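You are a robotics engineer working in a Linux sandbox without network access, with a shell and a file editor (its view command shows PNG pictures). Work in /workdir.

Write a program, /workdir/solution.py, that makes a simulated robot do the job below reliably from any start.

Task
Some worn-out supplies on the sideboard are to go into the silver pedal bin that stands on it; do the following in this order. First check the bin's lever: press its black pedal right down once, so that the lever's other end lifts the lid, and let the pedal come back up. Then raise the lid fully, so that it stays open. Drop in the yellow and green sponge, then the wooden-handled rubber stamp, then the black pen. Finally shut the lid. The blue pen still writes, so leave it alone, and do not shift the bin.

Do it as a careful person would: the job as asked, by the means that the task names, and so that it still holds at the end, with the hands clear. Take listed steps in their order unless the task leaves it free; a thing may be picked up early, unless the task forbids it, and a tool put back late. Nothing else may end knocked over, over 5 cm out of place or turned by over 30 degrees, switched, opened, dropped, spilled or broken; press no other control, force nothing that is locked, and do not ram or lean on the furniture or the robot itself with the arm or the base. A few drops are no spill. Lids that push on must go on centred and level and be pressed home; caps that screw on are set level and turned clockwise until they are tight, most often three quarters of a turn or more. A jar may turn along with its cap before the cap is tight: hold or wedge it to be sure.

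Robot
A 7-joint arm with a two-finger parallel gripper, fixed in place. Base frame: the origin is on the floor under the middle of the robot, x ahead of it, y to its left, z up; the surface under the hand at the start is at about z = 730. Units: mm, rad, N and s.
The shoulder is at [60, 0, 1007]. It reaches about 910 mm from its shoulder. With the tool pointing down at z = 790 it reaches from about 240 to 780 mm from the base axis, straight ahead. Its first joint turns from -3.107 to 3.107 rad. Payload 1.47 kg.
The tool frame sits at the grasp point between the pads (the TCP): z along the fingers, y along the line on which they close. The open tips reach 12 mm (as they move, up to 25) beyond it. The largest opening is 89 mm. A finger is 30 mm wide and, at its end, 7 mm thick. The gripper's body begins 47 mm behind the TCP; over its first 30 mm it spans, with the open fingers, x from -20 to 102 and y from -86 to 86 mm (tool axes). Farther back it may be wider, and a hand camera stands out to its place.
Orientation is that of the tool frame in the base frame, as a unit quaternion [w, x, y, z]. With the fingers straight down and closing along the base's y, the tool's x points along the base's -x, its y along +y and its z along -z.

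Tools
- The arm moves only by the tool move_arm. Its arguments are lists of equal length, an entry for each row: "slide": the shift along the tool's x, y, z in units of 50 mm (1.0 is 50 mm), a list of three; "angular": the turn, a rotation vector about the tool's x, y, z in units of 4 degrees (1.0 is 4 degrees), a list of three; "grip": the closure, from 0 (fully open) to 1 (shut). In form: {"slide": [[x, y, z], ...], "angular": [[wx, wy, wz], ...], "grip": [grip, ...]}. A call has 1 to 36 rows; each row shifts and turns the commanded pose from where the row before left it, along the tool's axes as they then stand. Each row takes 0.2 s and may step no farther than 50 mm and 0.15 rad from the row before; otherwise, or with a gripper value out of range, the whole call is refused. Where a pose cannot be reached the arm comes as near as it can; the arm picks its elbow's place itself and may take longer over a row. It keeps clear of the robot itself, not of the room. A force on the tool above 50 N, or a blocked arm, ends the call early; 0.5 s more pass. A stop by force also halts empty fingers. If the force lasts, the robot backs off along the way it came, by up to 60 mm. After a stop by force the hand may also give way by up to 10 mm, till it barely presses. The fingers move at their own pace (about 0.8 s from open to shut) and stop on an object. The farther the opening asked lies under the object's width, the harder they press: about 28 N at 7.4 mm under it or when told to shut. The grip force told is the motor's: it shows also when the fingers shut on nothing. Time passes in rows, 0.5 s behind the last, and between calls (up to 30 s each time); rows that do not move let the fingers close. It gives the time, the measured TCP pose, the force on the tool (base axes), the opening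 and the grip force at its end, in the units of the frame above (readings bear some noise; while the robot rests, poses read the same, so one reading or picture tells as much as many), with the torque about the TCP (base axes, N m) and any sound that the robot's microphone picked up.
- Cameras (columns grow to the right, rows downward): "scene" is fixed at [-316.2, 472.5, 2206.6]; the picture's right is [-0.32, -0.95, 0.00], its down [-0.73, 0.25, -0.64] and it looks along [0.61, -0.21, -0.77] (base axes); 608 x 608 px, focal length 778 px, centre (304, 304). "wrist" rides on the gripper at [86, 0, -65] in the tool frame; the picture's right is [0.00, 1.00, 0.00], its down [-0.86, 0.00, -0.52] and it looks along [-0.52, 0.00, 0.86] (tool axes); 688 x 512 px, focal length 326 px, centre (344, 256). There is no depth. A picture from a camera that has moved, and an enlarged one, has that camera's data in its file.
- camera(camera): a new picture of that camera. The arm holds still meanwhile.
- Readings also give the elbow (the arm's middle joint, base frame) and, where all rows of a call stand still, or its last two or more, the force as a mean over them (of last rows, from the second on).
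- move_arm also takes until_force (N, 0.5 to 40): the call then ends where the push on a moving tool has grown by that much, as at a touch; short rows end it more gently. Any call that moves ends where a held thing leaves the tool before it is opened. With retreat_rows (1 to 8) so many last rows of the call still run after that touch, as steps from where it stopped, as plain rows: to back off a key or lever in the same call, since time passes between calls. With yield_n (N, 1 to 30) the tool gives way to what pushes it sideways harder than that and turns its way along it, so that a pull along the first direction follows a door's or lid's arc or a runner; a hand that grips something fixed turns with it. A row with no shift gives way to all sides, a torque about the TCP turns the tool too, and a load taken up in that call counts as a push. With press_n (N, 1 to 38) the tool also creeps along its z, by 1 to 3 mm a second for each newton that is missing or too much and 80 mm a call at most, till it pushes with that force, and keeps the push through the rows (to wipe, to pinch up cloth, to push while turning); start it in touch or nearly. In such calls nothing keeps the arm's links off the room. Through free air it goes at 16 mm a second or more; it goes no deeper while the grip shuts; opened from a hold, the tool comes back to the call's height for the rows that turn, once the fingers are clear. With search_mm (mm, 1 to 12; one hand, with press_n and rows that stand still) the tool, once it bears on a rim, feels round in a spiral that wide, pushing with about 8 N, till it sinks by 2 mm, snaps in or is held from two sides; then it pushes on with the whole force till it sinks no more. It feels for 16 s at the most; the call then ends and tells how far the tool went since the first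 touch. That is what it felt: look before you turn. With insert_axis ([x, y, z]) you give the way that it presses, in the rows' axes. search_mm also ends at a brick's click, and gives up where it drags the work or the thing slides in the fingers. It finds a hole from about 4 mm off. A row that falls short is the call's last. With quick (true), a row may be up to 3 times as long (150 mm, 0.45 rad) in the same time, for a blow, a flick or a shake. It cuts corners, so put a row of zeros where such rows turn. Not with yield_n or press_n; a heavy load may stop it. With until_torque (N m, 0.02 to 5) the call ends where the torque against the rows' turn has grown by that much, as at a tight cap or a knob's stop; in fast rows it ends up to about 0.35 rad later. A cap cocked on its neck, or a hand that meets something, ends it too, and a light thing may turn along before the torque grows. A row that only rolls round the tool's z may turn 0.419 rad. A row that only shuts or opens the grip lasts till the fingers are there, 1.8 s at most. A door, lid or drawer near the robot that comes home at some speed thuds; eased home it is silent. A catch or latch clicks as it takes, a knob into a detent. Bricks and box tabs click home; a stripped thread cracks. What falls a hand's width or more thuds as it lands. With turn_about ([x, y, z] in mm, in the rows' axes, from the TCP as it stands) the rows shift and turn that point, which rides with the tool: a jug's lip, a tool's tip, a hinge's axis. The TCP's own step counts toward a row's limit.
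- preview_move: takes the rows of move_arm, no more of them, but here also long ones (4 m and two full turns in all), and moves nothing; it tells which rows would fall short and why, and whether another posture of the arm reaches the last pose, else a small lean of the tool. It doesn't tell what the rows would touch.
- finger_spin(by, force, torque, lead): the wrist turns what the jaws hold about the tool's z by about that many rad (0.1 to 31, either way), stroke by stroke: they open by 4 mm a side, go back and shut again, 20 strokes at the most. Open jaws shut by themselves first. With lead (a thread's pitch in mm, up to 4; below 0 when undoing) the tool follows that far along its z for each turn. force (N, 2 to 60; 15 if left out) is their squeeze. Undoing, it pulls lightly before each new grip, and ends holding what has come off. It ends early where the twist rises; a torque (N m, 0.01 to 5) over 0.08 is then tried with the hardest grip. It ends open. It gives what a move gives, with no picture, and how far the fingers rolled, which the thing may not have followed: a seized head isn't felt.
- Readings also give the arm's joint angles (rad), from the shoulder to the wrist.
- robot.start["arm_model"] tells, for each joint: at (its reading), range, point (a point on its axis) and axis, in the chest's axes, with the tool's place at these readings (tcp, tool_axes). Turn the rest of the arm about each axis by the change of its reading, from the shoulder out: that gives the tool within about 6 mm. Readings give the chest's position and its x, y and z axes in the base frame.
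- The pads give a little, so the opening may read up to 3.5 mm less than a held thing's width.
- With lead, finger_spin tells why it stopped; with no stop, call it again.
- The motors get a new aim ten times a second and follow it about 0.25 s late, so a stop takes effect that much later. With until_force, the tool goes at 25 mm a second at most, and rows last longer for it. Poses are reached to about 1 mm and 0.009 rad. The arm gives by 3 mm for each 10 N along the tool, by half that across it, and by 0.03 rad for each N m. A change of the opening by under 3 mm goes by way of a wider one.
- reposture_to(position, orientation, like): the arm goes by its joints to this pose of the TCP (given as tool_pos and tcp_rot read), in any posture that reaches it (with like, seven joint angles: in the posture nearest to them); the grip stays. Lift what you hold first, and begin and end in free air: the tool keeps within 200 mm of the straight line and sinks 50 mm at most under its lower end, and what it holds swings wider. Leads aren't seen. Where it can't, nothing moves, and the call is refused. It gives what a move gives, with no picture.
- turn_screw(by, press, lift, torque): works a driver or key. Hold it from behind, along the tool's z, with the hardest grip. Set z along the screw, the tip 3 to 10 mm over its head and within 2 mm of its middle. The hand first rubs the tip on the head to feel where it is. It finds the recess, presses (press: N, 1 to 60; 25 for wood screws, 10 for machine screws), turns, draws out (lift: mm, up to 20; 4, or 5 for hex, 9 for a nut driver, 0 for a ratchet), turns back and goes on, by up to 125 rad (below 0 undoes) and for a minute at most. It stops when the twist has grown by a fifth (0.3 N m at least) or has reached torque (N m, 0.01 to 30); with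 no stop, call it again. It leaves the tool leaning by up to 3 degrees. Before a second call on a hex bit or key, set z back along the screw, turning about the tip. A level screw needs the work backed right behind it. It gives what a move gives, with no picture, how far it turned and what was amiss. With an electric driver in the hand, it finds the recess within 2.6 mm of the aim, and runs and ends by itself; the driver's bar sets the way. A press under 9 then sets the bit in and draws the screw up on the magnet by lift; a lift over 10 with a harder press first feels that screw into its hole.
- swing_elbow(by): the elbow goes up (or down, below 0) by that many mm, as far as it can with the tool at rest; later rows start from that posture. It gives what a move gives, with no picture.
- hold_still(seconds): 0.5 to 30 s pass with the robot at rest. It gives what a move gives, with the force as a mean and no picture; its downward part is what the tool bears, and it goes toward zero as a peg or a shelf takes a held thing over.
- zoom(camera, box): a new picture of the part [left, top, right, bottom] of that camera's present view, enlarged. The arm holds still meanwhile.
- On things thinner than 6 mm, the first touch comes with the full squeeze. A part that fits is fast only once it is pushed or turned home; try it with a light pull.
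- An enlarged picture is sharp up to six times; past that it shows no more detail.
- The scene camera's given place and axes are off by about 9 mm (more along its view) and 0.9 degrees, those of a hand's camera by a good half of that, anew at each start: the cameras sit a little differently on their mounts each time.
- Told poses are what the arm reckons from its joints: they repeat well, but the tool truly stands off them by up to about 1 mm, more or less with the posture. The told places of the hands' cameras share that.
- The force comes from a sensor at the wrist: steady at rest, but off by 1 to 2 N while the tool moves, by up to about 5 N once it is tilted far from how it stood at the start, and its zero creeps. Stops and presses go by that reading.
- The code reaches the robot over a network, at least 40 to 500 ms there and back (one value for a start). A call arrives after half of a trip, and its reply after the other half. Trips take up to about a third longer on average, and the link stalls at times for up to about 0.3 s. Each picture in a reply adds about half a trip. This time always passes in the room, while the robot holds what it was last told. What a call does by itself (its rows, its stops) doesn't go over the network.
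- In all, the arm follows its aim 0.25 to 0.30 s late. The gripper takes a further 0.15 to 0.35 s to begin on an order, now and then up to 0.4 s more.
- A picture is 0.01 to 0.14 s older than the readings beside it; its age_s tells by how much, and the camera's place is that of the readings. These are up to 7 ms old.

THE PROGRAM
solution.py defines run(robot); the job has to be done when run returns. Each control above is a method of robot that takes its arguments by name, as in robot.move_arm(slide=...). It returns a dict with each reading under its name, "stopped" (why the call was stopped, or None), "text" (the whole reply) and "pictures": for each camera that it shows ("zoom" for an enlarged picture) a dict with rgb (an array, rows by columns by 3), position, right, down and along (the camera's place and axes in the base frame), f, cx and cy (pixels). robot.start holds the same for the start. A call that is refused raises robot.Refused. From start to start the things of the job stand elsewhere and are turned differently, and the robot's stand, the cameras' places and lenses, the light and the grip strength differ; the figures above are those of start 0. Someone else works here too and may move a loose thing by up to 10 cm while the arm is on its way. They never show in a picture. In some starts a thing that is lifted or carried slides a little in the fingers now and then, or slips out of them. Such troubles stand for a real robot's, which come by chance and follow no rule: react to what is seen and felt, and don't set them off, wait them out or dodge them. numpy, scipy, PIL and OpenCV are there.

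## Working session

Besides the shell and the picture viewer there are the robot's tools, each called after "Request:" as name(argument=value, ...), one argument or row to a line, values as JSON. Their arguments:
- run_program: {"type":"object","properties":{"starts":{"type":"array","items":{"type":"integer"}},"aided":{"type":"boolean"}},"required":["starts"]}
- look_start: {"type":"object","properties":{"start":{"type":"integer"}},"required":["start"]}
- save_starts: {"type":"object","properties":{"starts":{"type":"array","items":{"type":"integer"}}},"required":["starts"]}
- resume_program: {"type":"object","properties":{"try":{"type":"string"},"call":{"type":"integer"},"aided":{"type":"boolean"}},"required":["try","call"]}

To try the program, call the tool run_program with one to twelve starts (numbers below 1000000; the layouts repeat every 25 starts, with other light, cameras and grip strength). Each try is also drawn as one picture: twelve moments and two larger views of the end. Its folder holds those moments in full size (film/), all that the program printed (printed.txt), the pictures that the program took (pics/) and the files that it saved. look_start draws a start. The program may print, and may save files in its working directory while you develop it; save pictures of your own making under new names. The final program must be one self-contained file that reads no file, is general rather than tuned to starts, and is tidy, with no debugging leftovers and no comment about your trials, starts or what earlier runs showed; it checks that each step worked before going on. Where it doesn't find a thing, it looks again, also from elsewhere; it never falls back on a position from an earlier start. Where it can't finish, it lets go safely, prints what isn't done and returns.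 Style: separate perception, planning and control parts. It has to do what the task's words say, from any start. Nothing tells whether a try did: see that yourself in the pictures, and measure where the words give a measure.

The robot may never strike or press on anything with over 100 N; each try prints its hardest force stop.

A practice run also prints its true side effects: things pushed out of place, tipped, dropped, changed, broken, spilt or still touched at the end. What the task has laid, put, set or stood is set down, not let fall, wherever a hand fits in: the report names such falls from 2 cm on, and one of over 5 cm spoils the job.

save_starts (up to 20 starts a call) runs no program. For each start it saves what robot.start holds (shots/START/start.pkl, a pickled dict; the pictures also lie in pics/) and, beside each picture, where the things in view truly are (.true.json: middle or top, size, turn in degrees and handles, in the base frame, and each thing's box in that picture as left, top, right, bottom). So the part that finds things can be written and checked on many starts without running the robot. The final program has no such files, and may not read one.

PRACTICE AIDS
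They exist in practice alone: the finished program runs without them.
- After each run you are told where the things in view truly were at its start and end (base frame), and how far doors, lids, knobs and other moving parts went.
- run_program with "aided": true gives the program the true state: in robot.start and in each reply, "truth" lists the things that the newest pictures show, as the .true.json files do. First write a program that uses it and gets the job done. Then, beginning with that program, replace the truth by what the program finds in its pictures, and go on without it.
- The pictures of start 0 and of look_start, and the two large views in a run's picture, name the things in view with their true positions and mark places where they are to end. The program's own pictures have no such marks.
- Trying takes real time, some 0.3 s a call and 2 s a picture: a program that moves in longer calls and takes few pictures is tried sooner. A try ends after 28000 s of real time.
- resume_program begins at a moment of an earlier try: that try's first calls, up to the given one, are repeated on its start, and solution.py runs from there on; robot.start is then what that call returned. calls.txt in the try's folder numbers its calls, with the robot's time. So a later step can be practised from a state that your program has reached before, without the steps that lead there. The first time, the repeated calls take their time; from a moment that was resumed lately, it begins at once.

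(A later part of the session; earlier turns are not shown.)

View /workdir/my/m.png

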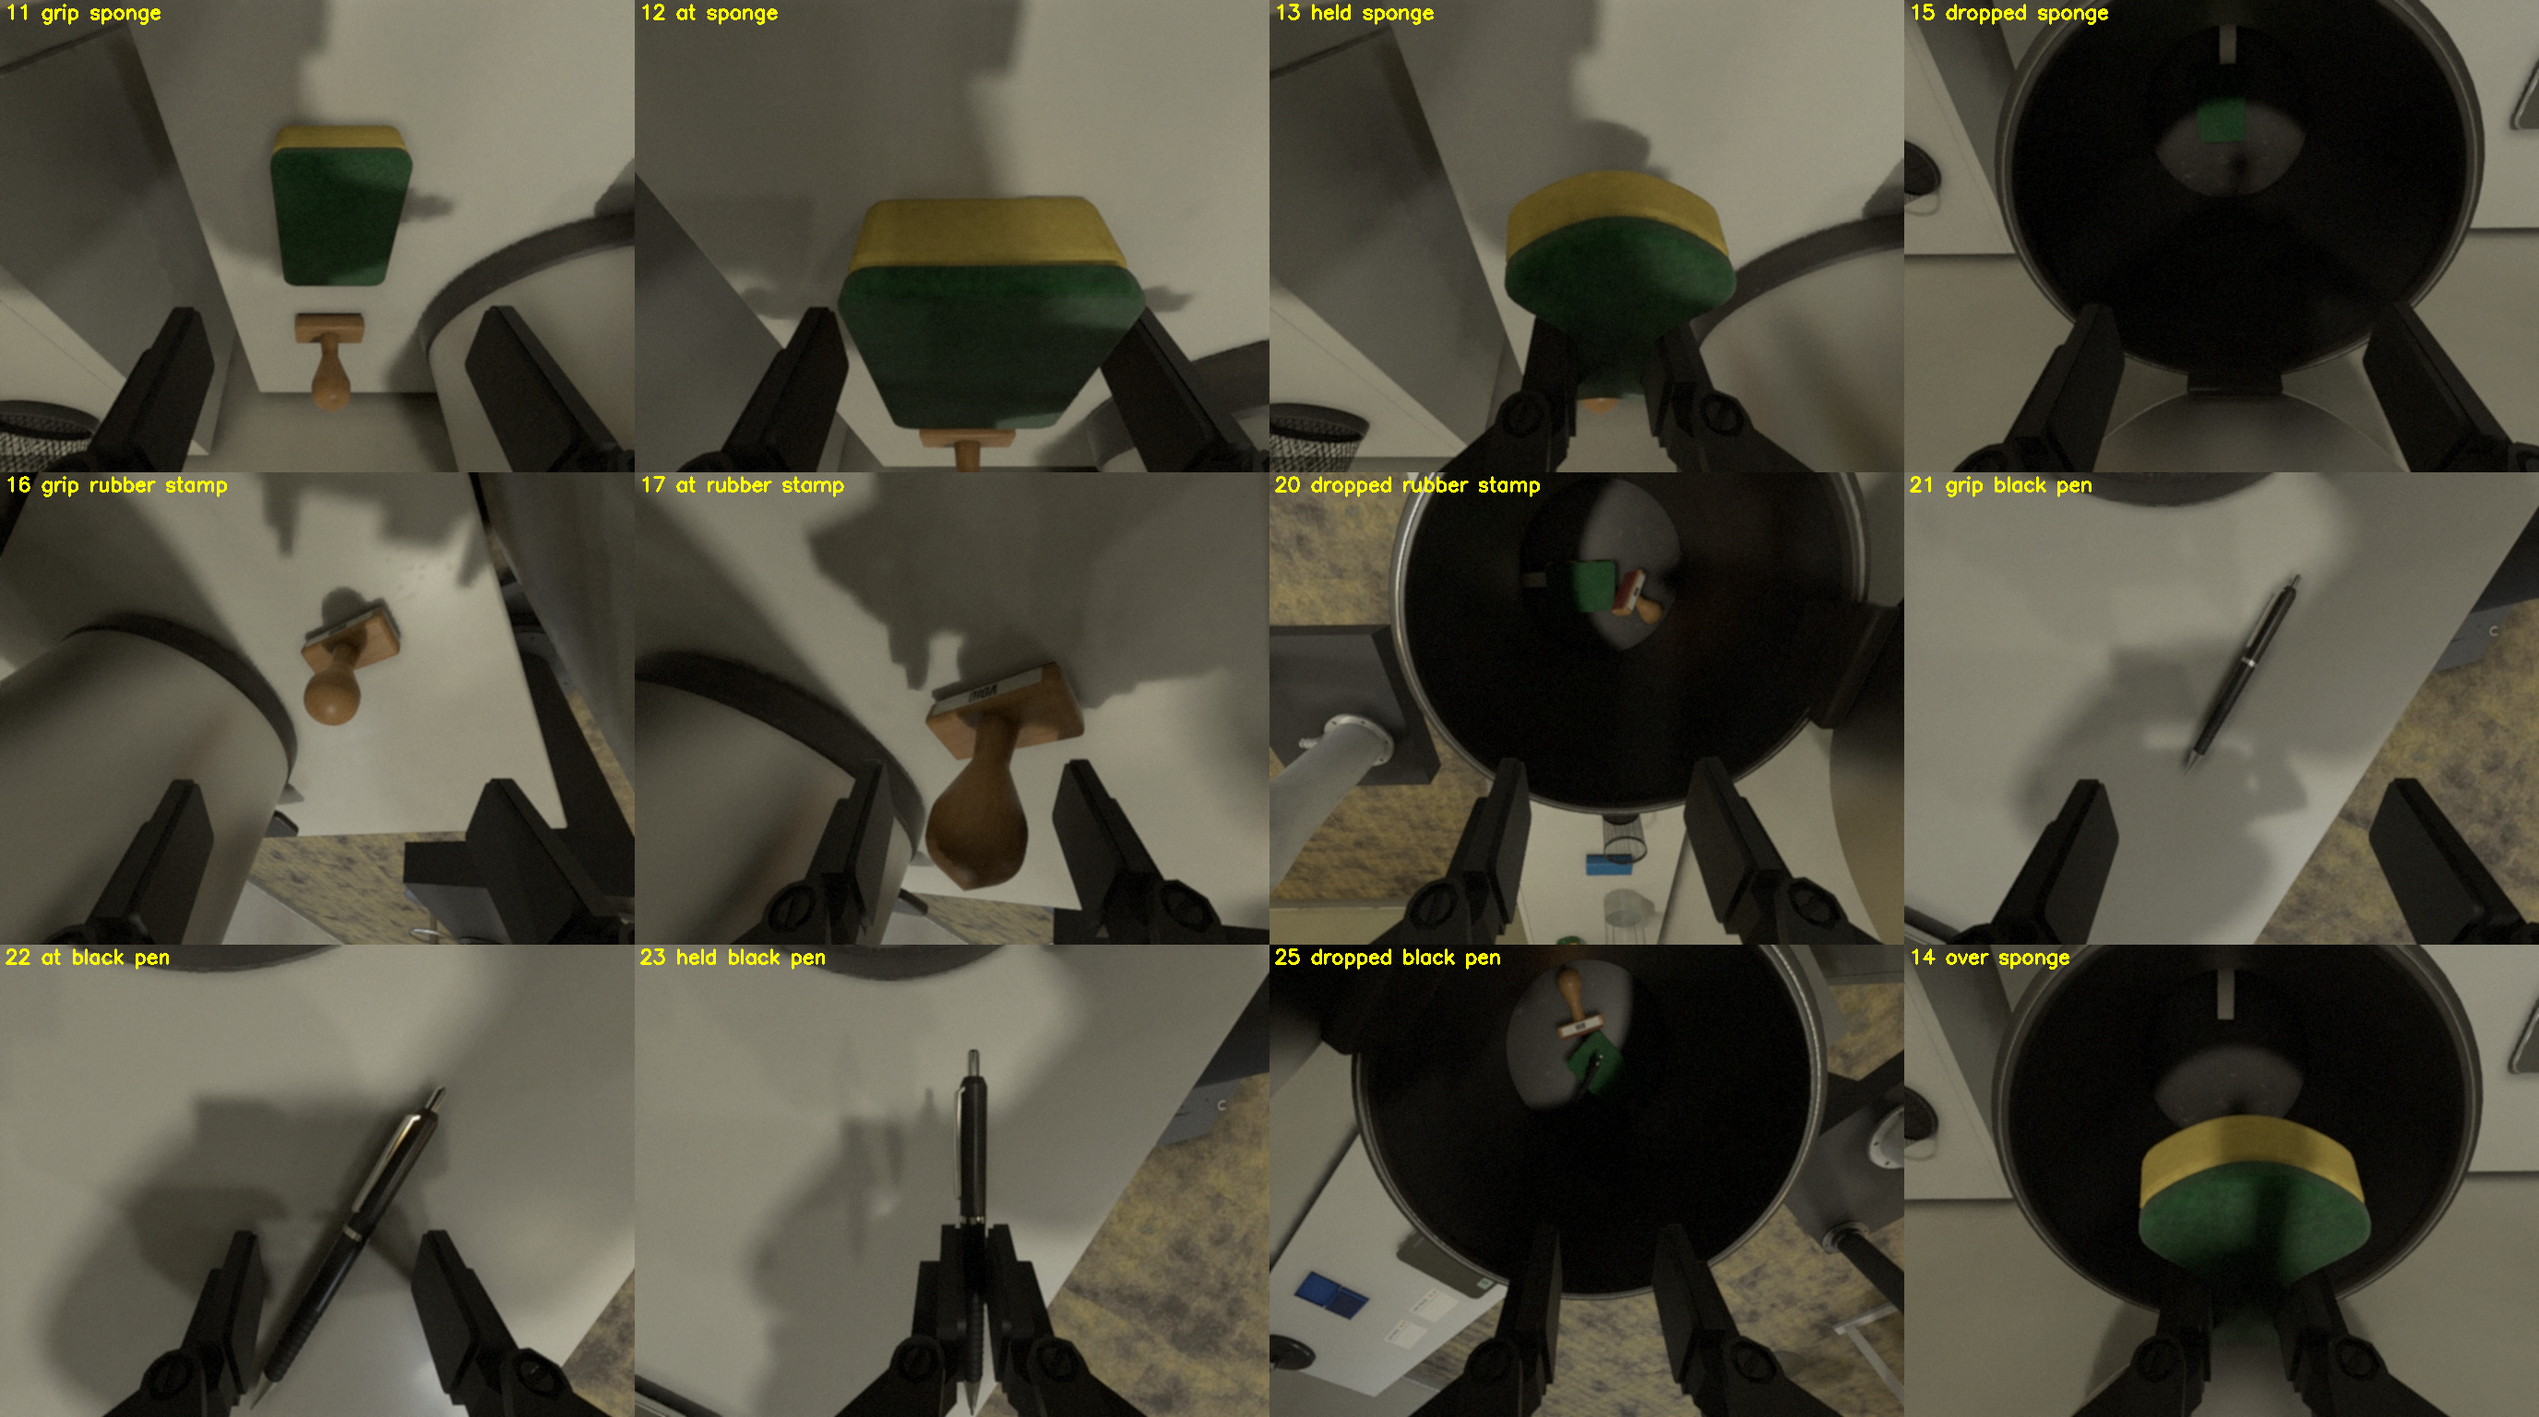

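Request:
run_program(
  starts=[4,6,1,23,7,8,9,10],
  aided=true,
)

```text
start 4: the program ran to its end; ended at 209 s after 100 calls; force stops 0; side effects: none; picture: runs/008_start4/film.png
truly, at the start (base frame, mm): pedal middle [629.0, 148.0, 769.0], turned to -0.0 degrees (shut 0.0, open 6.0); pedal bin lid middle [735.0, 43.0, 1093.0], turned to -0.0 degrees (shut 0.0, open 94.0); sponge middle [495.0, -14.0, 746.0]; pedal bin middle [735.0, 42.0, 902.0], turned -135.0 degrees; rubber stamp middle [594.0, -113.0, 769.0], turned 45.0 degrees; pen middle [754.0, 271.0, 735.0], turned 45.0 degrees
truly, at the end (base frame, mm): pedal middle [630.0, 149.0, 769.0], turned to -0.0 degrees (shut 0.0, open 6.0); pedal bin lid middle [735.0, 43.0, 1093.0], turned to -0.0 degrees (shut 0.0, open 94.0); pedal bin middle [736.0, 42.0, 902.0], turned -135.0 degrees
truly, parts that move: pedal turns from 0 (shut) to 6 (open) degrees: -0 at the start, -0 to 6.3 on the way, -0 at the end; pedal bin lid turns from 0 (shut) to 94 (open) degrees: -0 at the start, -0 to 94 on the way, -0 at the end; right sideboard door turns from 0 (shut) to 108 (open) degrees: 0 at the start, 0 to 0 on the way, 0 at the end; left supply cupboard door turns from 0 (shut) to 108 (open) degrees: 0 at the start, 0 to 0 on the way, 0 at the end
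 0.49  0.09] stop None None
   vs planned [ 0.73179134  0.14440719 -4.07370995]
   snap 22 at black pen lid 94.0 pedal -0.0 bin [736.0, 42.0, 902.0] -135.0 0
shut t 156.1 p [740.0, 273.2, 761.1] miss [-1.6  0.4  0.3] F [-0.2, -0.6, 0.9] w 10.0 28.2 J [ 0.83  1.04 -0.55  1.36  0.36  0.49  0.09] stop None None
lift t 158.2 p [701.2, 277.9, 841.4] miss [-1.6 -0.7 -0.3] F [0.1, -0.6, 0.7] w 10.0 27.7 J [ 0.98  0.82 -0.66  1.56  0.33  0.55  0.1 ] stop None None
   snap 23 held black pen lid 94.0 pedal -0.0 bin [736.0, 42.0, 902.0] -135.0 0
plan [[0.9, 0.0, 0.43], [0.09, -0.98, -0.19], [0.42, 0.21, -0.88]] 5.7 3
go t 165.1 p [715.0, 42.3, 1164.0] miss [-0.8  0.4  1. ] F [-0.3, -0.9, 0.6] w 10.0 27.8 J [ 0.49  0.39 -0.69  1.22  0.54  1.22 -0.25] stop None None
   snap 24 over black pen lid 94.0 pedal -0.0 bin [736.0, 42.0, 902.0] -135.0 0
in t 167.5 p [714.9, 42.4, 1065.8] miss [-0.9  0.5  0.8] F [-0.4, -0.8, 0.5] w 10.0 28.2 J [ 0.58  0.36 -0.71  1.54  0.58  0.95 -0.35] stop None None
open t 168.9 p [714.8, 42.3, 1065.7] miss [-1.   0.4  0.7] F [-0.4, -1.0, 0.6] w 34.3 0.1 J [ 0.58  0.36 -0.71  1.54  0.58  0.95 -0.35] stop None thud
out t 171.0 p [715.4, 42.4, 1163.2] miss [-0.4  0.5  0.2] F [-0.3, -0.9, 0.7] w 34.3 0.1 J [ 0.5   0.39 -0.7   1.22  0.55  1.23 -0.25] stop None None
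   snap 25 dropped black pen lid 94.0 pedal -0.0 bin [736.0, 42.0, 902.0] -135.0 0
plan LidHold(around=(0, 90), under=(-25, 35), flip=1) 10.2 3
go t 177.2 p [742.9, -91.6, 1350.8] miss [ 0.3 -0.4  0.5] F [-2.7, -3.9, 2.1] w 46.4 0.1 J [ 0.37  0.14 -0.59  1.48  1.57  0.42 -1.51] stop None None
   snap 26 lid_before lid 94.0 pedal -0.0 bin [736.0, 42.0, 902.0] -135.0 0
lid t 180.9 p [811.7, -76.8, 1347.2] miss [0.5 0.6 0.3] F [-2.4, -3.4, 2.5] w 46.4 0.1 J [ 0.33  0.44 -0.66  1.17  1.63  0.48 -1.36] stop None None
   snap 27 lid_stroke lid 94.0 pedal -0.0 bin [736.0, 42.0, 902.0] -135.0 0
lid t 202.2 p [628.6, 148.4, 1093.0] miss [-1.1  1.1  1.4] F [-0.8, -1.2, 2.6] w 46.4 0.0 J [ 0.51  0.17  0.11  1.84 -1.28  1.26  0.35] stop None None
   snap 28 lid_stroke lid -0.0 pedal -0.0 bin [736.0, 42.0, 902.0] -135.0 0
lid t 206.2 p [583.1, 193.5, 1120.2] miss [-0.9  0.5  1.5] F [-0.7, -1.3, 2.6] w 46.4 0.0 J [ 0.59  0.13  0.18  1.82 -1.22  1.42  0.34] stop None None
   snap 29 lid_stroke lid -0.0 pedal -0.0 bin [736.0, 42.0, 902.0] -135.0 0
plan None 0.6 2
go t 209.3 p [325.1, 27.8, 1232.3] miss [0. 0. 0.] F [0.4, 0.1, 0.4] w 46.4 0.0 J [ 0.52 -0.56 -0.22  1.74 -0.12  1.94  0.18] stop None None

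start 6: the program ran to its end; ended at 265 s after 114 calls; force stops 0; side effects: none; picture: runs/008_start6/film.png
truly, at the start (base frame, mm): pedal middle [559.0, -64.0, 769.0], turned to -0.0 degrees (shut 0.0, open 6.0); pedal bin lid middle [664.0, -169.0, 1093.0], turned to -0.0 degrees (shut 0.0, open 94.0); sponge middle [424.0, -226.0, 746.0]; pedal bin middle [665.0, -170.0, 902.0], turned -135.0 degrees; rubber stamp middle [523.0, -325.0, 769.0], turned 45.0 degrees; pen middle [683.0, 59.0, 735.0], turned 45.0 degrees
truly, at the end (base frame, mm): pedal middle [559.0, -64.0, 769.0], turned to -0.0 degrees (shut 0.0, open 6.0); pedal bin lid middle [664.0, -169.0, 1093.0], turned to -0.0 degrees (shut 0.0, open 94.0); pedal bin middle [665.0, -170.0, 902.0], turned -135.0 degrees
truly, parts that move: pedal turns from 0 (shut) to 6 (open) degrees: -0 at the start, -0 to 6.4 on the way, -0 at the end; pedal bin lid turns from 0 (shut) to 94 (open) degrees: -0 at the start, -0 to 94 on the way, -0 at the end; right sideboard door turns from 0 (shut) to 108 (open) degrees: 0 at the start, 0 to 0 on the way, 0 at the end; left supply cupboard door turns from 0 (shut) to 108 (open) degrees: 0 at the start, 0 to 0 on the way, 0 at the end; parcel scale tare button slides from 0 (shut) to 2 (open) mm: -0 at the start, -0 to -0 on the way, -0 at the end
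 0.97 -0.13  1.17 -0.02  1.17  2.5 ] stop None None
   snap 25 at black pen lid 94.0 pedal -0.0 bin [665.0, -170.0, 902.0] -135.0 0
shut t 201.9 p [692.4, 75.9, 759.3] miss [ 0.5  0.4 -0.1] F [-0.1, -0.3, 0.2] w 10.0 28.7 J [ 0.24  0.97 -0.13  1.17 -0.02  1.17  2.5 ] stop None None
lift t 204.3 p [703.7, 88.2, 841.8] miss [-0.1 -0.2 -0.4] F [0.3, -0.4, 0.1] w 10.0 27.9 J [ 0.25  0.94 -0.14  0.97 -0.01  1.4   2.5 ] stop None None
   snap 26 held black pen lid 94.0 pedal -0.0 bin [665.0, -170.0, 902.0] -135.0 0
plan [[0.69, 0.69, 0.23], [0.69, -0.72, 0.07], [0.22, 0.11, -0.97]] 3.3 6
go t 214.3 p [653.3, -168.1, 1149.2] miss [ 0.2 -0.9 -1.3] F [-0.1, 0.2, -0.6] w 10.0 28.0 J [-0.14  0.45 -0.34  0.98  0.34  1.57 -1.18] stop None None
   snap 27 over black pen lid 94.0 pedal -0.0 bin [665.0, -170.0, 902.0] -135.0 0
in t 217.2 p [652.4, -167.4, 1064.0] miss [-0.7 -0.2 -1. ] F [0.2, 0.0, -0.1] w 10.0 28.0 J [-0.08  0.36 -0.33  1.37  0.32  1.27 -1.23] stop None None
open t 218.9 p [652.4, -167.6, 1063.9] miss [-0.7 -0.4 -1.1] F [0.1, -0.1, 0.1] w 34.8 0.1 J [-0.08  0.36 -0.33  1.37  0.32  1.28 -1.23] stop None thud
out t 221.2 p [652.7, -167.4, 1149.7] miss [-0.4 -0.2 -0.8] F [-0.1, -0.1, -0.2] w 34.8 0.2 J [-0.15  0.44 -0.32  1.    0.33  1.56 -1.18] stop None None
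   snap 28 dropped black pen lid 94.0 pedal -0.0 bin [665.0, -170.0, 902.0] -135.0 0
plan LidHold(around=(0, 90), under=(-25, 35), flip=1) 9.7 3
go t 228.9 p [672.3, -305.5, 1348.9] miss [0. 0. 0.] F [0.1, -0.7, 0.1] w 46.0 0.1 J [-0.39  0.21 -0.33  1.38  1.58  0.92 -1.53] stop None None
   snap 29 lid_before lid 94.0 pedal -0.0 bin [665.0, -170.0, 902.0] -135.0 0
lid t 233.4 p [740.9, -288.1, 1346.6] miss [-0.3  1.3 -0.3] F [0.1, -0.3, -0.1] w 46.0 0.1 J [-0.36  0.41 -0.3   1.13  1.57  0.85 -1.45] stop None None
   snap 30 lid_stroke lid 94.0 pedal -0.0 bin [665.0, -170.0, 902.0] -135.0 0
lid t 256.0 p [558.1, -64.4, 1091.5] miss [-1.6  0.3 -0.1] F [-0.1, -0.2, -0.1] w 46.0 0.0 J [-1.23 -0.91  1.13  2.52 -0.1   0.16 -0.58] stop None thud
   snap 31 lid_stroke lid -0.0 pedal -0.0 bin [665.0, -170.0, 902.0] -135.0 0
lid t 261.1 p [512.8, -18.9, 1119.0] miss [-1.2  0.1  0.3] F [-0.4, 0.0, -0.1] w 46.0 0.1 J [-0.84 -0.87  0.87  2.54 -0.5   0.42 -0.29] stop None None
   snap 32 lid_stroke lid -0.0 pedal -0.0 bin [665.0, -170.0, 902.0] -135.0 0
plan None 1.0 2
go t 265.2 p [419.6, 96.3, 1230.4] miss [-1.6  0.   0.9] F [-0.3, -0.1, 0.0] w 46.0 0.1 J [-0.67 -0.29  0.7   1.48  0.19  1.89 -0.19] stop None None

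start 1: the program ran to its end; ended at 233 s after 103 calls; force stops 0; side effects: none; picture: runs/008_start1/film.png
truly, at the start (base frame, mm): pedal middle [440.0, 250.0, 769.0], turned to -0.0 degrees (shut 0.0, open 6.0); pedal bin lid middle [589.0, 250.0, 1093.0], turned to -0.0 degrees (shut 0.0, open 94.0); sponge middle [460.0, 40.0, 746.0]; pedal bin middle [590.0, 250.0, 902.0], turned -90.0 degrees; rubber stamp middle [600.0, 40.0, 769.0], turned 90.0 degrees; pen middle [441.0, 425.0, 735.0], turned 90.0 degrees
truly, at the end (base frame, mm): pedal middle [440.0, 250.0, 769.0], turned to -0.0 degrees (shut 0.0, open 6.0); pedal bin lid middle [589.0, 250.0, 1093.0], turned to -0.0 degrees (shut 0.0, open 94.0); pedal bin middle [590.0, 250.0, 902.0], turned -90.0 degrees
truly, parts that move: pedal turns from 0 (shut) to 6 (open) degrees: -0 at the start, -0 to 6.4 on the way, -0 at the end; pedal bin lid turns from 0 (shut) to 94 (open) degrees: -0 at the start, -0 to 94 on the way, -0 at the end; right sideboard door turns from 0 (shut) to 108 (open) degrees: 0 at the start, 0 to 0 on the way, 0 at the end; left supply cupboard door turns from 0 (shut) to 108 (open) degrees: 0 at the start, 0 to 0 on the way, 0 at the end; parcel scale tare button slides from 0 (shut) to 2 (open) mm: -0 at the start, -0 to -0 on the way, -0 at the end
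 0.5] w 38.1 0.0 J [ 1.12  0.76 -0.29  1.58  0.07  0.99  2.41] stop None None
   snap 22 at black pen lid 94.0 pedal -0.0 bin [590.0, 250.0, 902.0] -90.0 0
shut t 172.9 p [442.1, 429.6, 758.3] miss [-0.3 -0.3 -0.4] F [0.5, -0.2, 0.5] w 10.0 28.1 J [ 1.12  0.76 -0.29  1.58  0.07  0.99  2.41] stop None None
lift t 175.0 p [440.5, 447.2, 841.8] miss [-0.5 -0.6 -0.4] F [0.4, 0.1, 0.2] w 10.0 27.5 J [ 1.14  0.67 -0.3   1.47  0.05  1.19  2.43] stop None None
   snap 23 held black pen lid 94.0 pedal -0.0 bin [590.0, 250.0, 902.0] -90.0 0
plan [[0.0, -1.0, 0.0], [-1.0, -0.0, 0.0], [0.0, 0.0, -1.0]] 2.0 2
go t 182.9 p [582.4, 250.0, 1161.1] miss [-0.9  0.4  0.6] F [0.3, -0.2, 0.3] w 10.0 27.7 J [ 0.69  0.61 -0.58  0.67  0.34  1.92  1.89] stop None None
   snap 24 over black pen lid 94.0 pedal -0.0 bin [590.0, 250.0, 902.0] -90.0 0
in t 185.3 p [582.1, 249.8, 1065.9] miss [-1.2  0.2  0.9] F [0.5, -0.2, 0.4] w 10.0 27.9 J [ 0.88  0.42 -0.6   1.27  0.23  1.51  1.88] stop None None
open t 186.8 p [582.5, 249.6, 1065.4] miss [-0.8  0.   0.4] F [0.0, 0.3, 0.1] w 34.8 0.1 J [ 0.87  0.43 -0.6   1.26  0.24  1.52  1.88] stop None None
out t 188.9 p [582.9, 249.7, 1160.6] miss [-0.4  0.1  0.1] F [0.1, -0.1, 0.4] w 34.8 0.0 J [ 0.68  0.61 -0.56  0.67  0.33  1.92  1.9 ] stop None None
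   snap 25 dropped black pen lid 94.0 pedal -0.0 bin [590.0, 250.0, 902.0] -90.0 0
plan LidHold(around=(0, 90), under=(-25, 35), flip=1) 10.2 6
go t 197.9 p [688.2, 160.8, 1349.5] miss [-1.4 -0.4 -0.8] F [-1.9, 0.7, -0.3] w 45.5 0.1 J [ 0.48  0.12 -0.53  1.49  1.6   1.04 -1.57] stop None None
   snap 26 lid_before lid 94.0 pedal -0.0 bin [590.0, 250.0, 902.0] -90.0 0
lid t 201.8 p [727.3, 219.8, 1346.8] miss [-1.   0.3 -0.1] F [-2.0, 0.9, 0.0] w 45.5 0.1 J [ 0.56  0.31 -0.59  1.3   1.68  0.99 -1.52] stop None None
   snap 27 lid_stroke lid 94.0 pedal -0.0 bin [590.0, 250.0, 902.0] -90.0 0
lid t 223.9 p [440.6, 251.3, 1091.3] miss [-0.4  1.3 -0.3] F [-1.3, -0.7, 0.2] w 45.5 0.0 J [-0.17 -0.82  0.78  2.65 -0.75  0.19 -0.16] stop None thud
   snap 28 lid_stroke lid -0.0 pedal -0.0 bin [590.0, 250.0, 902.0] -90.0 0
lid t 227.9 p [375.7, 251.1, 1119.0] miss [-0.8  1.1  0.3] F [-1.3, -0.3, -0.1] w 45.5 0.0 J [ 0.2  -0.94  0.62  2.69 -0.66  0.47 -0.25] stop None None
   snap 29 lid_stroke lid -0.0 pedal -0.0 bin [590.0, 250.0, 902.0] -90.0 0
plan None 0.6 5
go t 232.6 p [323.7, -26.5, 1229.8] miss [-1.9  1.   0.1] F [0.3, -0.2, 0.3] w 45.5 0.1 J [-0.01 -0.54 -0.05  1.76 -0.02  1.92  0.04] stop None None

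start 23: the program ran to its end; ended at 256 s after 102 calls; force stops 0; side effects: none; picture: runs/008_start23/film.png
truly, at the start (base frame, mm): pedal middle [490.0, 250.0, 769.0], turned to -0.0 degrees (shut 0.0, open 6.0); pedal bin lid middle [639.0, 250.0, 1093.0], turned to -0.0 degrees (shut 0.0, open 94.0); sponge middle [510.0, 40.0, 746.0]; pedal bin middle [640.0, 250.0, 902.0], turned -90.0 degrees; rubber stamp middle [650.0, 40.0, 769.0], turned 90.0 degrees; pen middle [491.0, 425.0, 735.0], turned 90.0 degrees
truly, at the end (base frame, mm): pedal middle [490.0, 250.0, 769.0], turned to -0.0 degrees (shut 0.0, open 6.0); pedal bin lid middle [639.0, 250.0, 1093.0], turned to -0.0 degrees (shut 0.0, open 94.0); pedal bin middle [640.0, 250.0, 902.0], turned -90.0 degrees
truly, parts that move: pedal turns from 0 (shut) to 6 (open) degrees: -0 at the start, -0 to 6.4 on the way, -0 at the end; pedal bin lid turns from 0 (shut) to 94 (open) degrees: -0 at the start, -0 to 94 on the way, -0 at the end; right sideboard door turns from 0 (shut) to 108 (open) degrees: 0 at the start, 0 to 0 on the way, 0 at the end; left supply cupboard door turns from 0 (shut) to 108 (open) degrees: 0 at the start, 0 to 0 on the way, 0 at the end; parcel scale tare button slides from 0 (shut) to 2 (open) mm: -0 at the start, -0 to -0 on the way, -0 at the end
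 38.0 0.0 J [ 1.12  0.89 -0.4   1.39  0.18  1.07  2.3 ] stop None None
   snap 22 at black pen lid 94.0 pedal -0.0 bin [640.0, 250.0, 902.0] -90.0 0
shut t 190.7 p [490.8, 430.7, 759.0] miss [ 0.2 -0.4  0. ] F [-0.2, 0.3, 0.2] w 10.0 22.9 J [ 1.12  0.89 -0.4   1.39  0.18  1.07  2.3 ] stop None None
lift t 193.1 p [491.4, 447.3, 842.5] miss [ 0.4 -0.5  0.3] F [-0.2, 0.4, 0.0] w 10.0 22.9 J [ 1.12  0.82 -0.41  1.25  0.16  1.27  2.32] stop None None
   snap 23 held black pen lid 94.0 pedal -0.0 bin [640.0, 250.0, 902.0] -90.0 0
plan [[0.69, -0.69, 0.22], [-0.69, -0.72, -0.11], [0.23, -0.08, -0.97]] 4.1 3
go t 201.9 p [626.0, 250.3, 1149.7] miss [ 0.2 -1.7  0.4] F [-0.2, 0.1, 0.2] w 10.0 22.8 J [ 0.88  0.51 -0.68  0.97  0.18  1.55  1.09] stop None None
   snap 24 over black pen lid 94.0 pedal -0.0 bin [640.0, 250.0, 902.0] -90.0 0
in t 204.8 p [625.2, 250.5, 1064.7] miss [-0.6 -1.5 -0.3] F [-0.1, -0.1, 0.4] w 10.0 22.4 J [ 0.98  0.42 -0.68  1.36  0.11  1.25  1.13] stop None None
open t 206.6 p [625.2, 250.2, 1064.4] miss [-0.6 -1.8 -0.6] F [-0.2, 0.1, 0.2] w 34.8 0.0 J [ 0.98  0.42 -0.68  1.36  0.11  1.25  1.13] stop None thud
out t 208.9 p [625.7, 250.1, 1148.2] miss [-0.1 -1.9 -1.1] F [-0.2, 0.2, 0.3] w 34.8 0.1 J [ 0.87  0.5  -0.65  0.98  0.16  1.54  1.1 ] stop None None
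   snap 25 dropped black pen lid 94.0 pedal -0.0 bin [640.0, 250.0, 902.0] -90.0 0
plan LidHold(around=(0, 90), under=(-25, 35), flip=1) 10.4 5
go t 218.2 p [739.6, 158.7, 1348.0] miss [0. 0. 0.] F [-0.1, -0.6, 0.4] w 46.0 0.2 J [ 0.38  0.34 -0.55  1.24  1.68  1.12 -1.5 ] stop None None
   snap 26 lid_before lid 94.0 pedal -0.0 bin [640.0, 250.0, 902.0] -90.0 0
lid t 222.7 p [777.9, 219.2, 1348.1] miss [-0.4 -0.3  1.2] F [0.0, -0.7, 0.2] w 46.0 0.1 J [ 0.38  0.54 -0.51  0.97  1.7   1.03 -1.4 ] stop None None
   snap 27 lid_stroke lid 94.0 pedal -0.0 bin [640.0, 250.0, 902.0] -90.0 0
lid t 245.3 p [490.4, 250.3, 1093.6] miss [-0.6  0.3  2. ] F [-0.3, -0.2, 0.1] w 46.0 0.1 J [-0.5  -0.83  1.05  2.6  -0.09  0.01 -0.7 ] stop None None
   snap 28 lid_stroke lid -0.0 pedal -0.0 bin [640.0, 250.0, 902.0] -90.0 0
lid t 250.4 p [425.7, 249.7, 1120.9] miss [-0.8 -0.3  2.2] F [-0.7, -0.2, 0.3] w 46.0 0.0 J [-0.03 -0.85  0.68  2.63 -0.65  0.3  -0.3 ] stop None None
   snap 29 lid_stroke lid -0.0 pedal -0.0 bin [640.0, 250.0, 902.0] -90.0 0
plan None 0.7 5
go t 255.5 p [430.1, -51.4, 1231.4] miss [-0.5 -0.5  2.1] F [-0.2, 0.2, 0.7] w 46.0 0.1 J [-0.14 -0.2   0.    1.48  0.    1.86 -0.  ] stop None None

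start 7: the program ran to its end; ended at 248 s after 100 calls; force stops 0; side effects: none; picture: runs/008_start7/film.png
truly, at the start (base frame, mm): pedal middle [390.0, 300.0, 769.0], turned to -0.0 degrees (shut 0.0, open 6.0); pedal bin lid middle [539.0, 300.0, 1093.0], turned to -0.0 degrees (shut 0.0, open 94.0); sponge middle [410.0, 90.0, 746.0]; pedal bin middle [540.0, 300.0, 902.0], turned -90.0 degrees; rubber stamp middle [550.0, 90.0, 769.0], turned 90.0 degrees; pen middle [391.0, 475.0, 735.0], turned 90.0 degrees
truly, at the end (base frame, mm): pedal middle [390.0, 300.0, 769.0], turned to -0.0 degrees (shut 0.0, open 6.0); pedal bin lid middle [539.0, 300.0, 1093.0], turned to -0.0 degrees (shut 0.0, open 94.0); pedal bin middle [540.0, 300.0, 902.0], turned -90.0 degrees
truly, parts that move: pedal turns from 0 (shut) to 6 (open) degrees: -0 at the start, -0 to 6.4 on the way, -0 at the end; pedal bin lid turns from 0 (shut) to 94 (open) degrees: -0 at the start, -0 to 94 on the way, -0 at the end; right sideboard door turns from 0 (shut) to 108 (open) degrees: 0 at the start, 0 to 0 on the way, 0 at the end; left supply cupboard door turns from 0 (shut) to 108 (open) degrees: 0 at the start, 0 to 0 on the way, 0 at the end
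1.17  2.43] stop None None
   vs planned [ 1.36322051 -3.00898565 -5.03960304]
   snap 22 at black pen lid 94.0 pedal -0.0 bin [540.0, 300.0, 902.0] -90.0 0
shut t 180.3 p [386.2, 483.4, 758.0] miss [-0.2  0.4  2.1] F [-0.2, -0.7, 5.6] w 9.9 27.6 J [ 0.97  0.83  0.17  1.45 -0.52  1.17  2.43] stop None None
lift t 182.7 p [367.7, 513.7, 837.3] miss [-0.4 -1.  -0.8] F [0.8, -0.3, -0.7] w 9.9 27.4 J [ 1.03  0.78  0.19  1.28 -0.47  1.38  2.39] stop None None
   snap 23 held black pen lid 94.0 pedal -0.0 bin [540.0, 300.0, 902.0] -90.0 0
plan [[0.71, -0.71, 0.0], [-0.71, -0.71, 0.0], [0.0, 0.0, -1.0]] 1.2 2
go t 191.6 p [532.8, 299.0, 1168.3] miss [ 0.3 -0.1  0.1] F [0.3, 0.3, -0.7] w 9.9 27.9 J [ 0.58  0.45 -0.02  0.84  0.    1.85  1.35] stop None None
   snap 24 over black pen lid 94.0 pedal -0.0 bin [540.0, 300.0, 902.0] -90.0 0
in t 194.8 p [532.3, 298.7, 1065.7] miss [-0.2 -0.4  0.7] F [-0.2, -0.5, -0.4] w 9.9 27.6 J [ 0.58  0.29 -0.01  1.4   0.    1.46  1.35] stop None None
open t 196.6 p [532.4, 298.6, 1065.4] miss [-0.1 -0.5  0.4] F [-0.1, -0.1, -0.5] w 35.0 0.1 J [ 0.58  0.29 -0.01  1.4   0.    1.46  1.35] stop None None
out t 199.2 p [532.3, 299.1, 1168.1] miss [-0.2  0.  -0.1] F [0.6, 0.5, -0.6] w 35.0 0.1 J [ 0.57  0.44 -0.01  0.86  0.    1.84  1.35] stop None None
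   snap 25 dropped black pen lid 94.0 pedal -0.0 bin [540.0, 300.0, 902.0] -90.0 0
plan LidHold(around=(0, 90), under=(-25, 35), flip=1) 10.5 4
go t 210.0 p [638.9, 212.1, 1351.8] miss [-0.7  0.9  1.5] F [-1.3, -0.1, -1.4] w 46.0 0.0 J [ 1.94 -0.77 -1.21  1.78  0.28  0.26 -0.99] stop None None
   snap 26 lid_before lid 94.0 pedal -0.0 bin [540.0, 300.0, 902.0] -90.0 0
lid t 214.6 p [677.1, 271.3, 1349.2] miss [0. 0. 0.] F [-1.5, 0.0, -1.1] w 46.0 0.0 J [ 2.26 -0.71 -1.43  1.59  0.28  0.22 -0.98] stop None None
   snap 27 lid_stroke lid 94.0 pedal -0.0 bin [540.0, 300.0, 902.0] -90.0 0
lid t 237.8 p [391.9, 299.9, 1091.7] miss [ 0.9 -0.1  0.1] F [0.5, -1.3, -1.2] w 46.0 0.0 J [ 0.42 -0.58  0.54  2.53 -1.14  0.69  0.21] stop None None
   snap 28 lid_stroke lid -0.0 pedal -0.0 bin [540.0, 300.0, 902.0] -90.0 0
lid t 242.3 p [327.3, 300.2, 1118.9] miss [0.8 0.2 0.2] F [0.6, -1.0, -0.8] w 46.0 0.1 J [ 0.59 -0.73  0.56  2.55 -0.93  0.86  0.08] stop None None
   snap 29 lid_stroke lid -0.0 pedal -0.0 bin [540.0, 300.0, 902.0] -90.0 0
plan None 0.7 5
go t 247.7 p [326.4, 4.0, 1229.0] miss [-0.7 -0.1  0.2] F [-0.4, 0.5, -0.1] w 46.0 0.0 J [ 0.36 -0.55 -0.19  1.76 -0.1   1.93  0.15] stop None None

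start 8: the program ran to its end; ended at 247 s after 112 calls; force stops 0; side effects: none; picture: runs/008_start8/film.png
truly, at the start (base frame, mm): pedal middle [390.0, 300.0, 769.0], turned to -0.0 degrees (shut 0.0, open 6.0); pedal bin lid middle [539.0, 300.0, 1093.0], turned to -0.0 degrees (shut 0.0, open 94.0); sponge middle [410.0, 90.0, 746.0]; pedal bin middle [540.0, 300.0, 902.0], turned -90.0 degrees; rubber stamp middle [550.0, 90.0, 769.0], turned 90.0 degrees; pen middle [391.0, 475.0, 735.0], turned 90.0 degrees
truly, at the end (base frame, mm): pedal middle [390.0, 300.0, 769.0], turned to -0.0 degrees (shut 0.0, open 6.0); pedal bin lid middle [539.0, 300.0, 1093.0], turned to -0.0 degrees (shut 0.0, open 94.0); pedal bin middle [540.0, 300.0, 902.0], turned -90.0 degrees
truly, parts that move: pedal turns from 0 (shut) to 6 (open) degrees: -0 at the start, -0 to 6.4 on the way, -0 at the end; pedal bin lid turns from 0 (shut) to 94 (open) degrees: -0 at the start, -0 to 94 on the way, -0 at the end; right sideboard door turns from 0 (shut) to 108 (open) degrees: 0 at the start, 0 to 0 on the way, 0 at the end; left supply cupboard door turns from 0 (shut) to 108 (open) degrees: 0 at the start, 0 to 0 on the way, 0 at the end; parcel scale tare button slides from 0 (shut) to 2 (open) mm: -0 at the start, -0 to -0 on the way, -0 at the end
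 w 37.8 0.0 J [ 0.92  1.04  0.14  1.04 -0.32  1.22  2.72] stop None None
   snap 25 at black pen lid 94.0 pedal -0.0 bin [540.0, 300.0, 902.0] -90.0 0
shut t 185.9 p [452.1, 529.3, 760.1] miss [-0.  -0.4 -0. ] F [-0.2, 0.2, -0.2] w 10.1 27.5 J [ 0.92  1.04  0.14  1.04 -0.32  1.22  2.72] stop None None
lift t 188.3 p [444.9, 547.4, 844.2] miss [-0.2 -0.1  0.3] F [-0.4, -0.1, -0.2] w 10.1 27.6 J [ 0.96  1.02  0.13  0.84 -0.29  1.44  2.7 ] stop None None
   snap 26 held black pen lid 94.0 pedal -0.0 bin [540.0, 300.0, 902.0] -90.0 0
plan [[0.0, -1.0, 0.0], [-1.0, -0.0, 0.0], [0.0, 0.0, -1.0]] 5.4 2
go t 196.8 p [531.0, 299.6, 1161.7] miss [-1.2 -0.3 -0.8] F [-0.4, -0.3, 0.1] w 10.1 27.5 J [ 0.58  0.41 -0.02  0.93  0.    1.8   2.14] stop None None
   snap 27 over black pen lid 94.0 pedal -0.0 bin [540.0, 300.0, 902.0] -90.0 0
in t 199.4 p [530.7, 299.0, 1064.7] miss [-1.5 -0.9 -0.3] F [-0.2, -0.4, -0.5] w 10.1 28.1 J [ 0.58  0.28 -0.02  1.4   0.    1.45  2.14] stop None None
open t 200.9 p [530.8, 299.0, 1064.6] miss [-1.4 -0.9 -0.4] F [-0.2, -0.1, -0.1] w 34.7 0.1 J [ 0.58  0.28 -0.02  1.4   0.    1.45  2.14] stop None thud
out t 203.1 p [530.7, 299.2, 1161.6] miss [-1.5 -0.7 -0.9] F [-0.3, -0.1, -0.6] w 34.7 0.2 J [ 0.58  0.41 -0.02  0.93  0.    1.8   2.14] stop None None
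   snap 28 dropped black pen lid 94.0 pedal -0.0 bin [540.0, 300.0, 902.0] -90.0 0
plan LidHold(around=(0, 90), under=(-25, 35), flip=1) 10.5 5
go t 212.5 p [637.7, 209.7, 1349.4] miss [0. 0. 0.] F [0.2, -0.7, -1.4] w 46.0 0.2 J [ 1.98 -0.87 -1.2   1.8  -0.04  0.23 -0.75] stop None None
   snap 29 lid_before lid 94.0 pedal -0.0 bin [540.0, 300.0, 902.0] -90.0 0
lid t 216.7 p [678.0, 269.9, 1347.2] miss [-0.3  0.4  0.3] F [0.0, -0.5, -1.2] w 46.0 0.1 J [ 2.28 -0.81 -1.4   1.6  -0.03  0.2  -0.75] stop None None
   snap 30 lid_stroke lid 94.0 pedal -0.0 bin [540.0, 300.0, 902.0] -90.0 0
lid t 238.4 p [390.2, 299.7, 1092.6] miss [-0.8 -0.3  1. ] F [-0.3, 0.1, -0.2] w 46.0 0.0 J [ 0.81 -0.5   0.24  2.52 -1.29  0.88  0.28] stop None thud
   snap 31 lid_stroke lid -0.0 pedal -0.0 bin [540.0, 300.0, 902.0] -90.0 0
lid t 242.6 p [325.8, 300.1, 1119.3] miss [-0.7  0.1  0.6] F [-0.3, 0.0, -0.5] w 46.0 0.0 J [ 0.91 -0.63  0.34  2.53 -1.1   1.03  0.18] stop None None
   snap 32 lid_stroke lid -0.0 pedal -0.0 bin [540.0, 300.0, 902.0] -90.0 0
plan None 0.8 5
go t 247.3 p [326.6, 3.8, 1230.6] miss [-0.5  0.   1.3] F [0.0, -0.2, -0.5] w 46.0 0.0 J [ 0.65 -0.59 -0.33  1.74 -0.2   1.96  0.28] stop None None

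start 9: the program ran to its end; ended at 223 s after 100 calls; force stops 0; side effects: none; picture: runs/008_start9/film.png
truly, at the start (base frame, mm): pedal middle [390.0, 300.0, 769.0], turned to -0.0 degrees (shut 0.0, open 6.0); pedal bin lid middle [539.0, 300.0, 1093.0], turned to -0.0 degrees (shut 0.0, open 94.0); sponge middle [410.0, 90.0, 746.0]; pedal bin middle [540.0, 300.0, 902.0], turned -90.0 degrees; rubber stamp middle [550.0, 90.0, 769.0], turned 90.0 degrees; pen middle [391.0, 475.0, 735.0], turned 90.0 degrees
truly, at the end (base frame, mm): pedal middle [390.0, 300.0, 769.0], turned to -0.0 degrees (shut 0.0, open 6.0); pedal bin lid middle [539.0, 300.0, 1093.0], turned to -0.0 degrees (shut 0.0, open 94.0); pedal bin middle [540.0, 300.0, 902.0], turned -90.0 degrees
truly, parts that move: pedal turns from 0 (shut) to 6 (open) degrees: -0 at the start, -0 to 6.4 on the way, -0 at the end; pedal bin lid turns from 0 (shut) to 94 (open) degrees: -0 at the start, -0 to 94 on the way, -0 at the end; right sideboard door turns from 0 (shut) to 108 (open) degrees: 0 at the start, 0 to 0 on the way, 0 at the end; left supply cupboard door turns from 0 (shut) to 108 (open) degrees: 0 at the start, 0 to 0 on the way, 0 at the end
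  1.44 -0.53  1.18  2.44] stop None None
   vs planned [ 0.06322051 -1.80898565 -4.73960304]
   snap 22 at black pen lid 94.0 pedal -0.0 bin [540.0, 300.0, 902.0] -90.0 0
shut t 163.2 p [384.2, 483.6, 758.5] miss [-2.2  0.6  2.6] F [-3.7, -1.8, 7.1] w 10.0 27.8 J [ 0.96  0.83  0.19  1.44 -0.53  1.18  2.44] stop None None
lift t 165.4 p [366.5, 514.6, 838.3] miss [-1.6 -0.1  0.2] F [-0.1, 0.2, -0.2] w 10.0 28.1 J [ 1.03  0.79  0.21  1.28 -0.48  1.39  2.4 ] stop None None
   snap 23 held black pen lid 94.0 pedal -0.0 bin [540.0, 300.0, 902.0] -90.0 0
plan [[0.71, -0.71, 0.0], [-0.71, -0.71, 0.0], [0.0, 0.0, -1.0]] 1.2 2
go t 173.6 p [528.7, 300.8, 1170.1] miss [0. 0. 0.] F [-0.4, -0.2, -0.5] w 10.0 27.9 J [ 0.57  0.43  0.    0.88 -0.    1.83  1.36] stop None None
   snap 24 over black pen lid 94.0 pedal -0.0 bin [540.0, 300.0, 902.0] -90.0 0
in t 176.2 p [531.5, 298.6, 1065.3] miss [ 0.4 -1.1  0.3] F [-0.2, -0.1, -0.3] w 10.0 27.9 J [ 0.56  0.28  0.01  1.4  -0.    1.46  1.35] stop None None
open t 177.7 p [531.6, 298.7, 1065.3] miss [ 0.5 -1.   0.3] F [0.1, 0.2, 0.2] w 35.2 0.1 J [0.56 0.29 0.01 1.4  0.   1.46 1.35] stop None thud
out t 180.0 p [531.6, 299.3, 1169.1] miss [ 0.5 -0.4  0. ] F [0.3, -0.1, -0.2] w 35.2 0.2 J [ 0.56  0.45  0.01  0.84 -0.    1.85  1.35] stop None None
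   snap 25 dropped black pen lid 94.0 pedal -0.0 bin [540.0, 300.0, 902.0] -90.0 0
plan LidHold(around=(0, 90), under=(-25, 35), flip=1) 10.5 4
go t 188.8 p [640.8, 213.2, 1349.3] miss [0. 0. 0.] F [-0.2, -0.1, 0.3] w 46.0 0.0 J [ 1.93 -0.74 -1.22  1.77  0.36  0.27 -1.03] stop None None
   snap 26 lid_before lid 94.0 pedal -0.0 bin [540.0, 300.0, 902.0] -90.0 0
lid t 192.6 p [677.8, 267.1, 1348.7] miss [0. 0. 0.] F [0.2, -0.6, 0.1] w 46.0 0.0 J [ 2.25 -0.7  -1.43  1.59  0.35  0.22 -1.03] stop None None
   snap 27 lid_stroke lid 94.0 pedal -0.0 bin [540.0, 300.0, 902.0] -90.0 0
lid t 214.1 p [391.0, 299.9, 1091.6] miss [-0.  -0.1  0. ] F [-0.2, -0.1, 0.1] w 46.0 0.0 J [ 0.37 -0.6   0.58  2.53 -1.1   0.66  0.18] stop None None
   snap 28 lid_stroke lid -0.0 pedal -0.0 bin [540.0, 300.0, 902.0] -90.0 0
lid t 218.0 p [326.1, 300.7, 1118.7] miss [-0.4  0.7  0. ] F [-0.3, -0.2, -0.1] w 46.0 0.0 J [ 0.55 -0.75  0.59  2.55 -0.88  0.83  0.04] stop None None
   snap 29 lid_stroke lid -0.0 pedal -0.0 bin [540.0, 300.0, 902.0] -90.0 0
plan None 0.7 5
go t 222.5 p [325.4, 5.1, 1230.3] miss [-1.8  0.9  0.8] F [0.1, -0.2, 0.3] w 46.0 0.1 J [ 0.31 -0.55 -0.16  1.75 -0.09  1.93  0.13] stop None None

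start 10: the program ran to its end; ended at 224 s after 100 calls; force stops 0; side effects: none; picture: runs/008_start10/film.png
truly, at the start (base frame, mm): pedal middle [390.0, 300.0, 769.0], turned to -0.0 degrees (shut 0.0, open 6.0); pedal bin lid middle [539.0, 300.0, 1093.0], turned to -0.0 degrees (shut 0.0, open 94.0); sponge middle [410.0, 90.0, 746.0]; pedal bin middle [540.0, 300.0, 902.0], turned -90.0 degrees; rubber stamp middle [550.0, 90.0, 769.0], turned 90.0 degrees; pen middle [391.0, 475.0, 735.0], turned 90.0 degrees
truly, at the end (base frame, mm): pedal middle [390.0, 300.0, 769.0], turned to -0.0 degrees (shut 0.0, open 6.0); pedal bin lid middle [539.0, 300.0, 1093.0], turned to -0.0 degrees (shut 0.0, open 94.0); pedal bin middle [540.0, 300.0, 902.0], turned -90.0 degrees
truly, parts that move: pedal turns from 0 (shut) to 6 (open) degrees: -0 at the start, -0 to 6.4 on the way, -0 at the end; pedal bin lid turns from 0 (shut) to 94 (open) degrees: -0 at the start, -0 to 94 on the way, -0 at the end; right sideboard door turns from 0 (shut) to 108 (open) degrees: 0 at the start, 0 to 0 on the way, 0 at the end; left supply cupboard door turns from 0 (shut) to 108 (open) degrees: 0 at the start, 0 to 0 on the way, 0 at the end
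  1.17  2.44] stop None None
   vs planned [ 0.96322051 -1.10898565 -3.63960304]
   snap 22 at black pen lid 94.0 pedal -0.0 bin [540.0, 300.0, 902.0] -90.0 0
shut t 163.3 p [386.1, 484.6, 758.8] miss [-0.3  1.6  2.9] F [-0.8, -0.2, 4.4] w 10.1 27.8 J [ 0.96  0.83  0.19  1.44 -0.52  1.17  2.43] stop None None
lift t 165.5 p [367.7, 514.9, 839.8] miss [-0.4  0.2  1.7] F [-0.3, -0.3, -0.1] w 10.1 27.5 J [ 1.02  0.78  0.2   1.28 -0.48  1.38  2.39] stop None None
   snap 23 held black pen lid 94.0 pedal -0.0 bin [540.0, 300.0, 902.0] -90.0 0
plan [[0.71, -0.71, 0.0], [-0.71, -0.71, 0.0], [0.0, 0.0, -1.0]] 1.2 2
go t 173.9 p [532.1, 299.9, 1170.0] miss [ 0.  -0.5  0.2] F [0.2, 0.1, -0.3] w 10.1 27.6 J [ 0.55  0.45  0.04  0.84 -0.01  1.85  1.36] stop None None
   snap 24 over black pen lid 94.0 pedal -0.0 bin [540.0, 300.0, 902.0] -90.0 0
in t 176.6 p [531.9, 300.3, 1066.3] miss [-0.2 -0.1  1.3] F [0.0, 0.2, -0.2] w 10.1 28.0 J [ 0.54  0.29  0.04  1.39 -0.01  1.46  1.36] stop None None
open t 178.1 p [531.7, 300.4, 1065.3] miss [-0.4 -0.   0.3] F [0.1, 0.0, 0.1] w 34.9 0.0 J [ 0.54  0.29  0.04  1.39 -0.01  1.46  1.36] stop None thud
out t 180.5 p [531.8, 300.5, 1169.7] miss [-0.3  0.1 -0.1] F [-0.1, 0.2, -0.2] w 34.9 0.1 J [ 0.54  0.45  0.04  0.85 -0.02  1.84  1.36] stop None None
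   snap 25 dropped black pen lid 94.0 pedal -0.0 bin [540.0, 300.0, 902.0] -90.0 0
plan LidHold(around=(0, 90), under=(-25, 35), flip=1) 10.5 4
go t 189.6 p [640.4, 210.6, 1350.1] miss [ 0.8 -0.6 -0.2] F [0.4, -0.1, -0.2] w 45.7 0.2 J [ 1.93 -0.75 -1.21  1.77  0.34  0.26 -1.03] stop None None
   snap 26 lid_before lid 94.0 pedal -0.0 bin [540.0, 300.0, 902.0] -90.0 0
lid t 193.7 p [679.2, 269.5, 1348.1] miss [0.9 0.  1.2] F [0.4, -0.1, -0.3] w 45.7 0.1 J [ 2.26 -0.7  -1.44  1.58  0.33  0.23 -1.02] stop None None
   snap 27 lid_stroke lid 94.0 pedal -0.0 bin [540.0, 300.0, 902.0] -90.0 0
lid t 215.6 p [391.9, 300.0, 1092.8] miss [0.9 0.  1.2] F [0.0, -0.5, 0.2] w 45.7 0.0 J [ 0.34 -0.62  0.6   2.54 -1.09  0.63  0.16] stop None None
   snap 28 lid_stroke lid -0.0 pedal -0.0 bin [540.0, 300.0, 902.0] -90.0 0
lid t 219.7 p [326.7, 300.1, 1119.4] miss [0.2 0.1 0.7] F [0.5, -0.2, -0.2] w 45.7 0.0 J [ 0.53 -0.77  0.6   2.56 -0.87  0.8   0.03] stop None None
   snap 29 lid_stroke lid -0.0 pedal -0.0 bin [540.0, 300.0, 902.0] -90.0 0
plan None 0.7 5
go t 224.3 p [327.5, 3.6, 1229.2] miss [ 0.5 -0.5 -0.2] F [-0.1, 0.2, 0.3] w 45.7 0.1 J [ 0.3  -0.55 -0.16  1.75 -0.08  1.93  0.12] stop None None
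```

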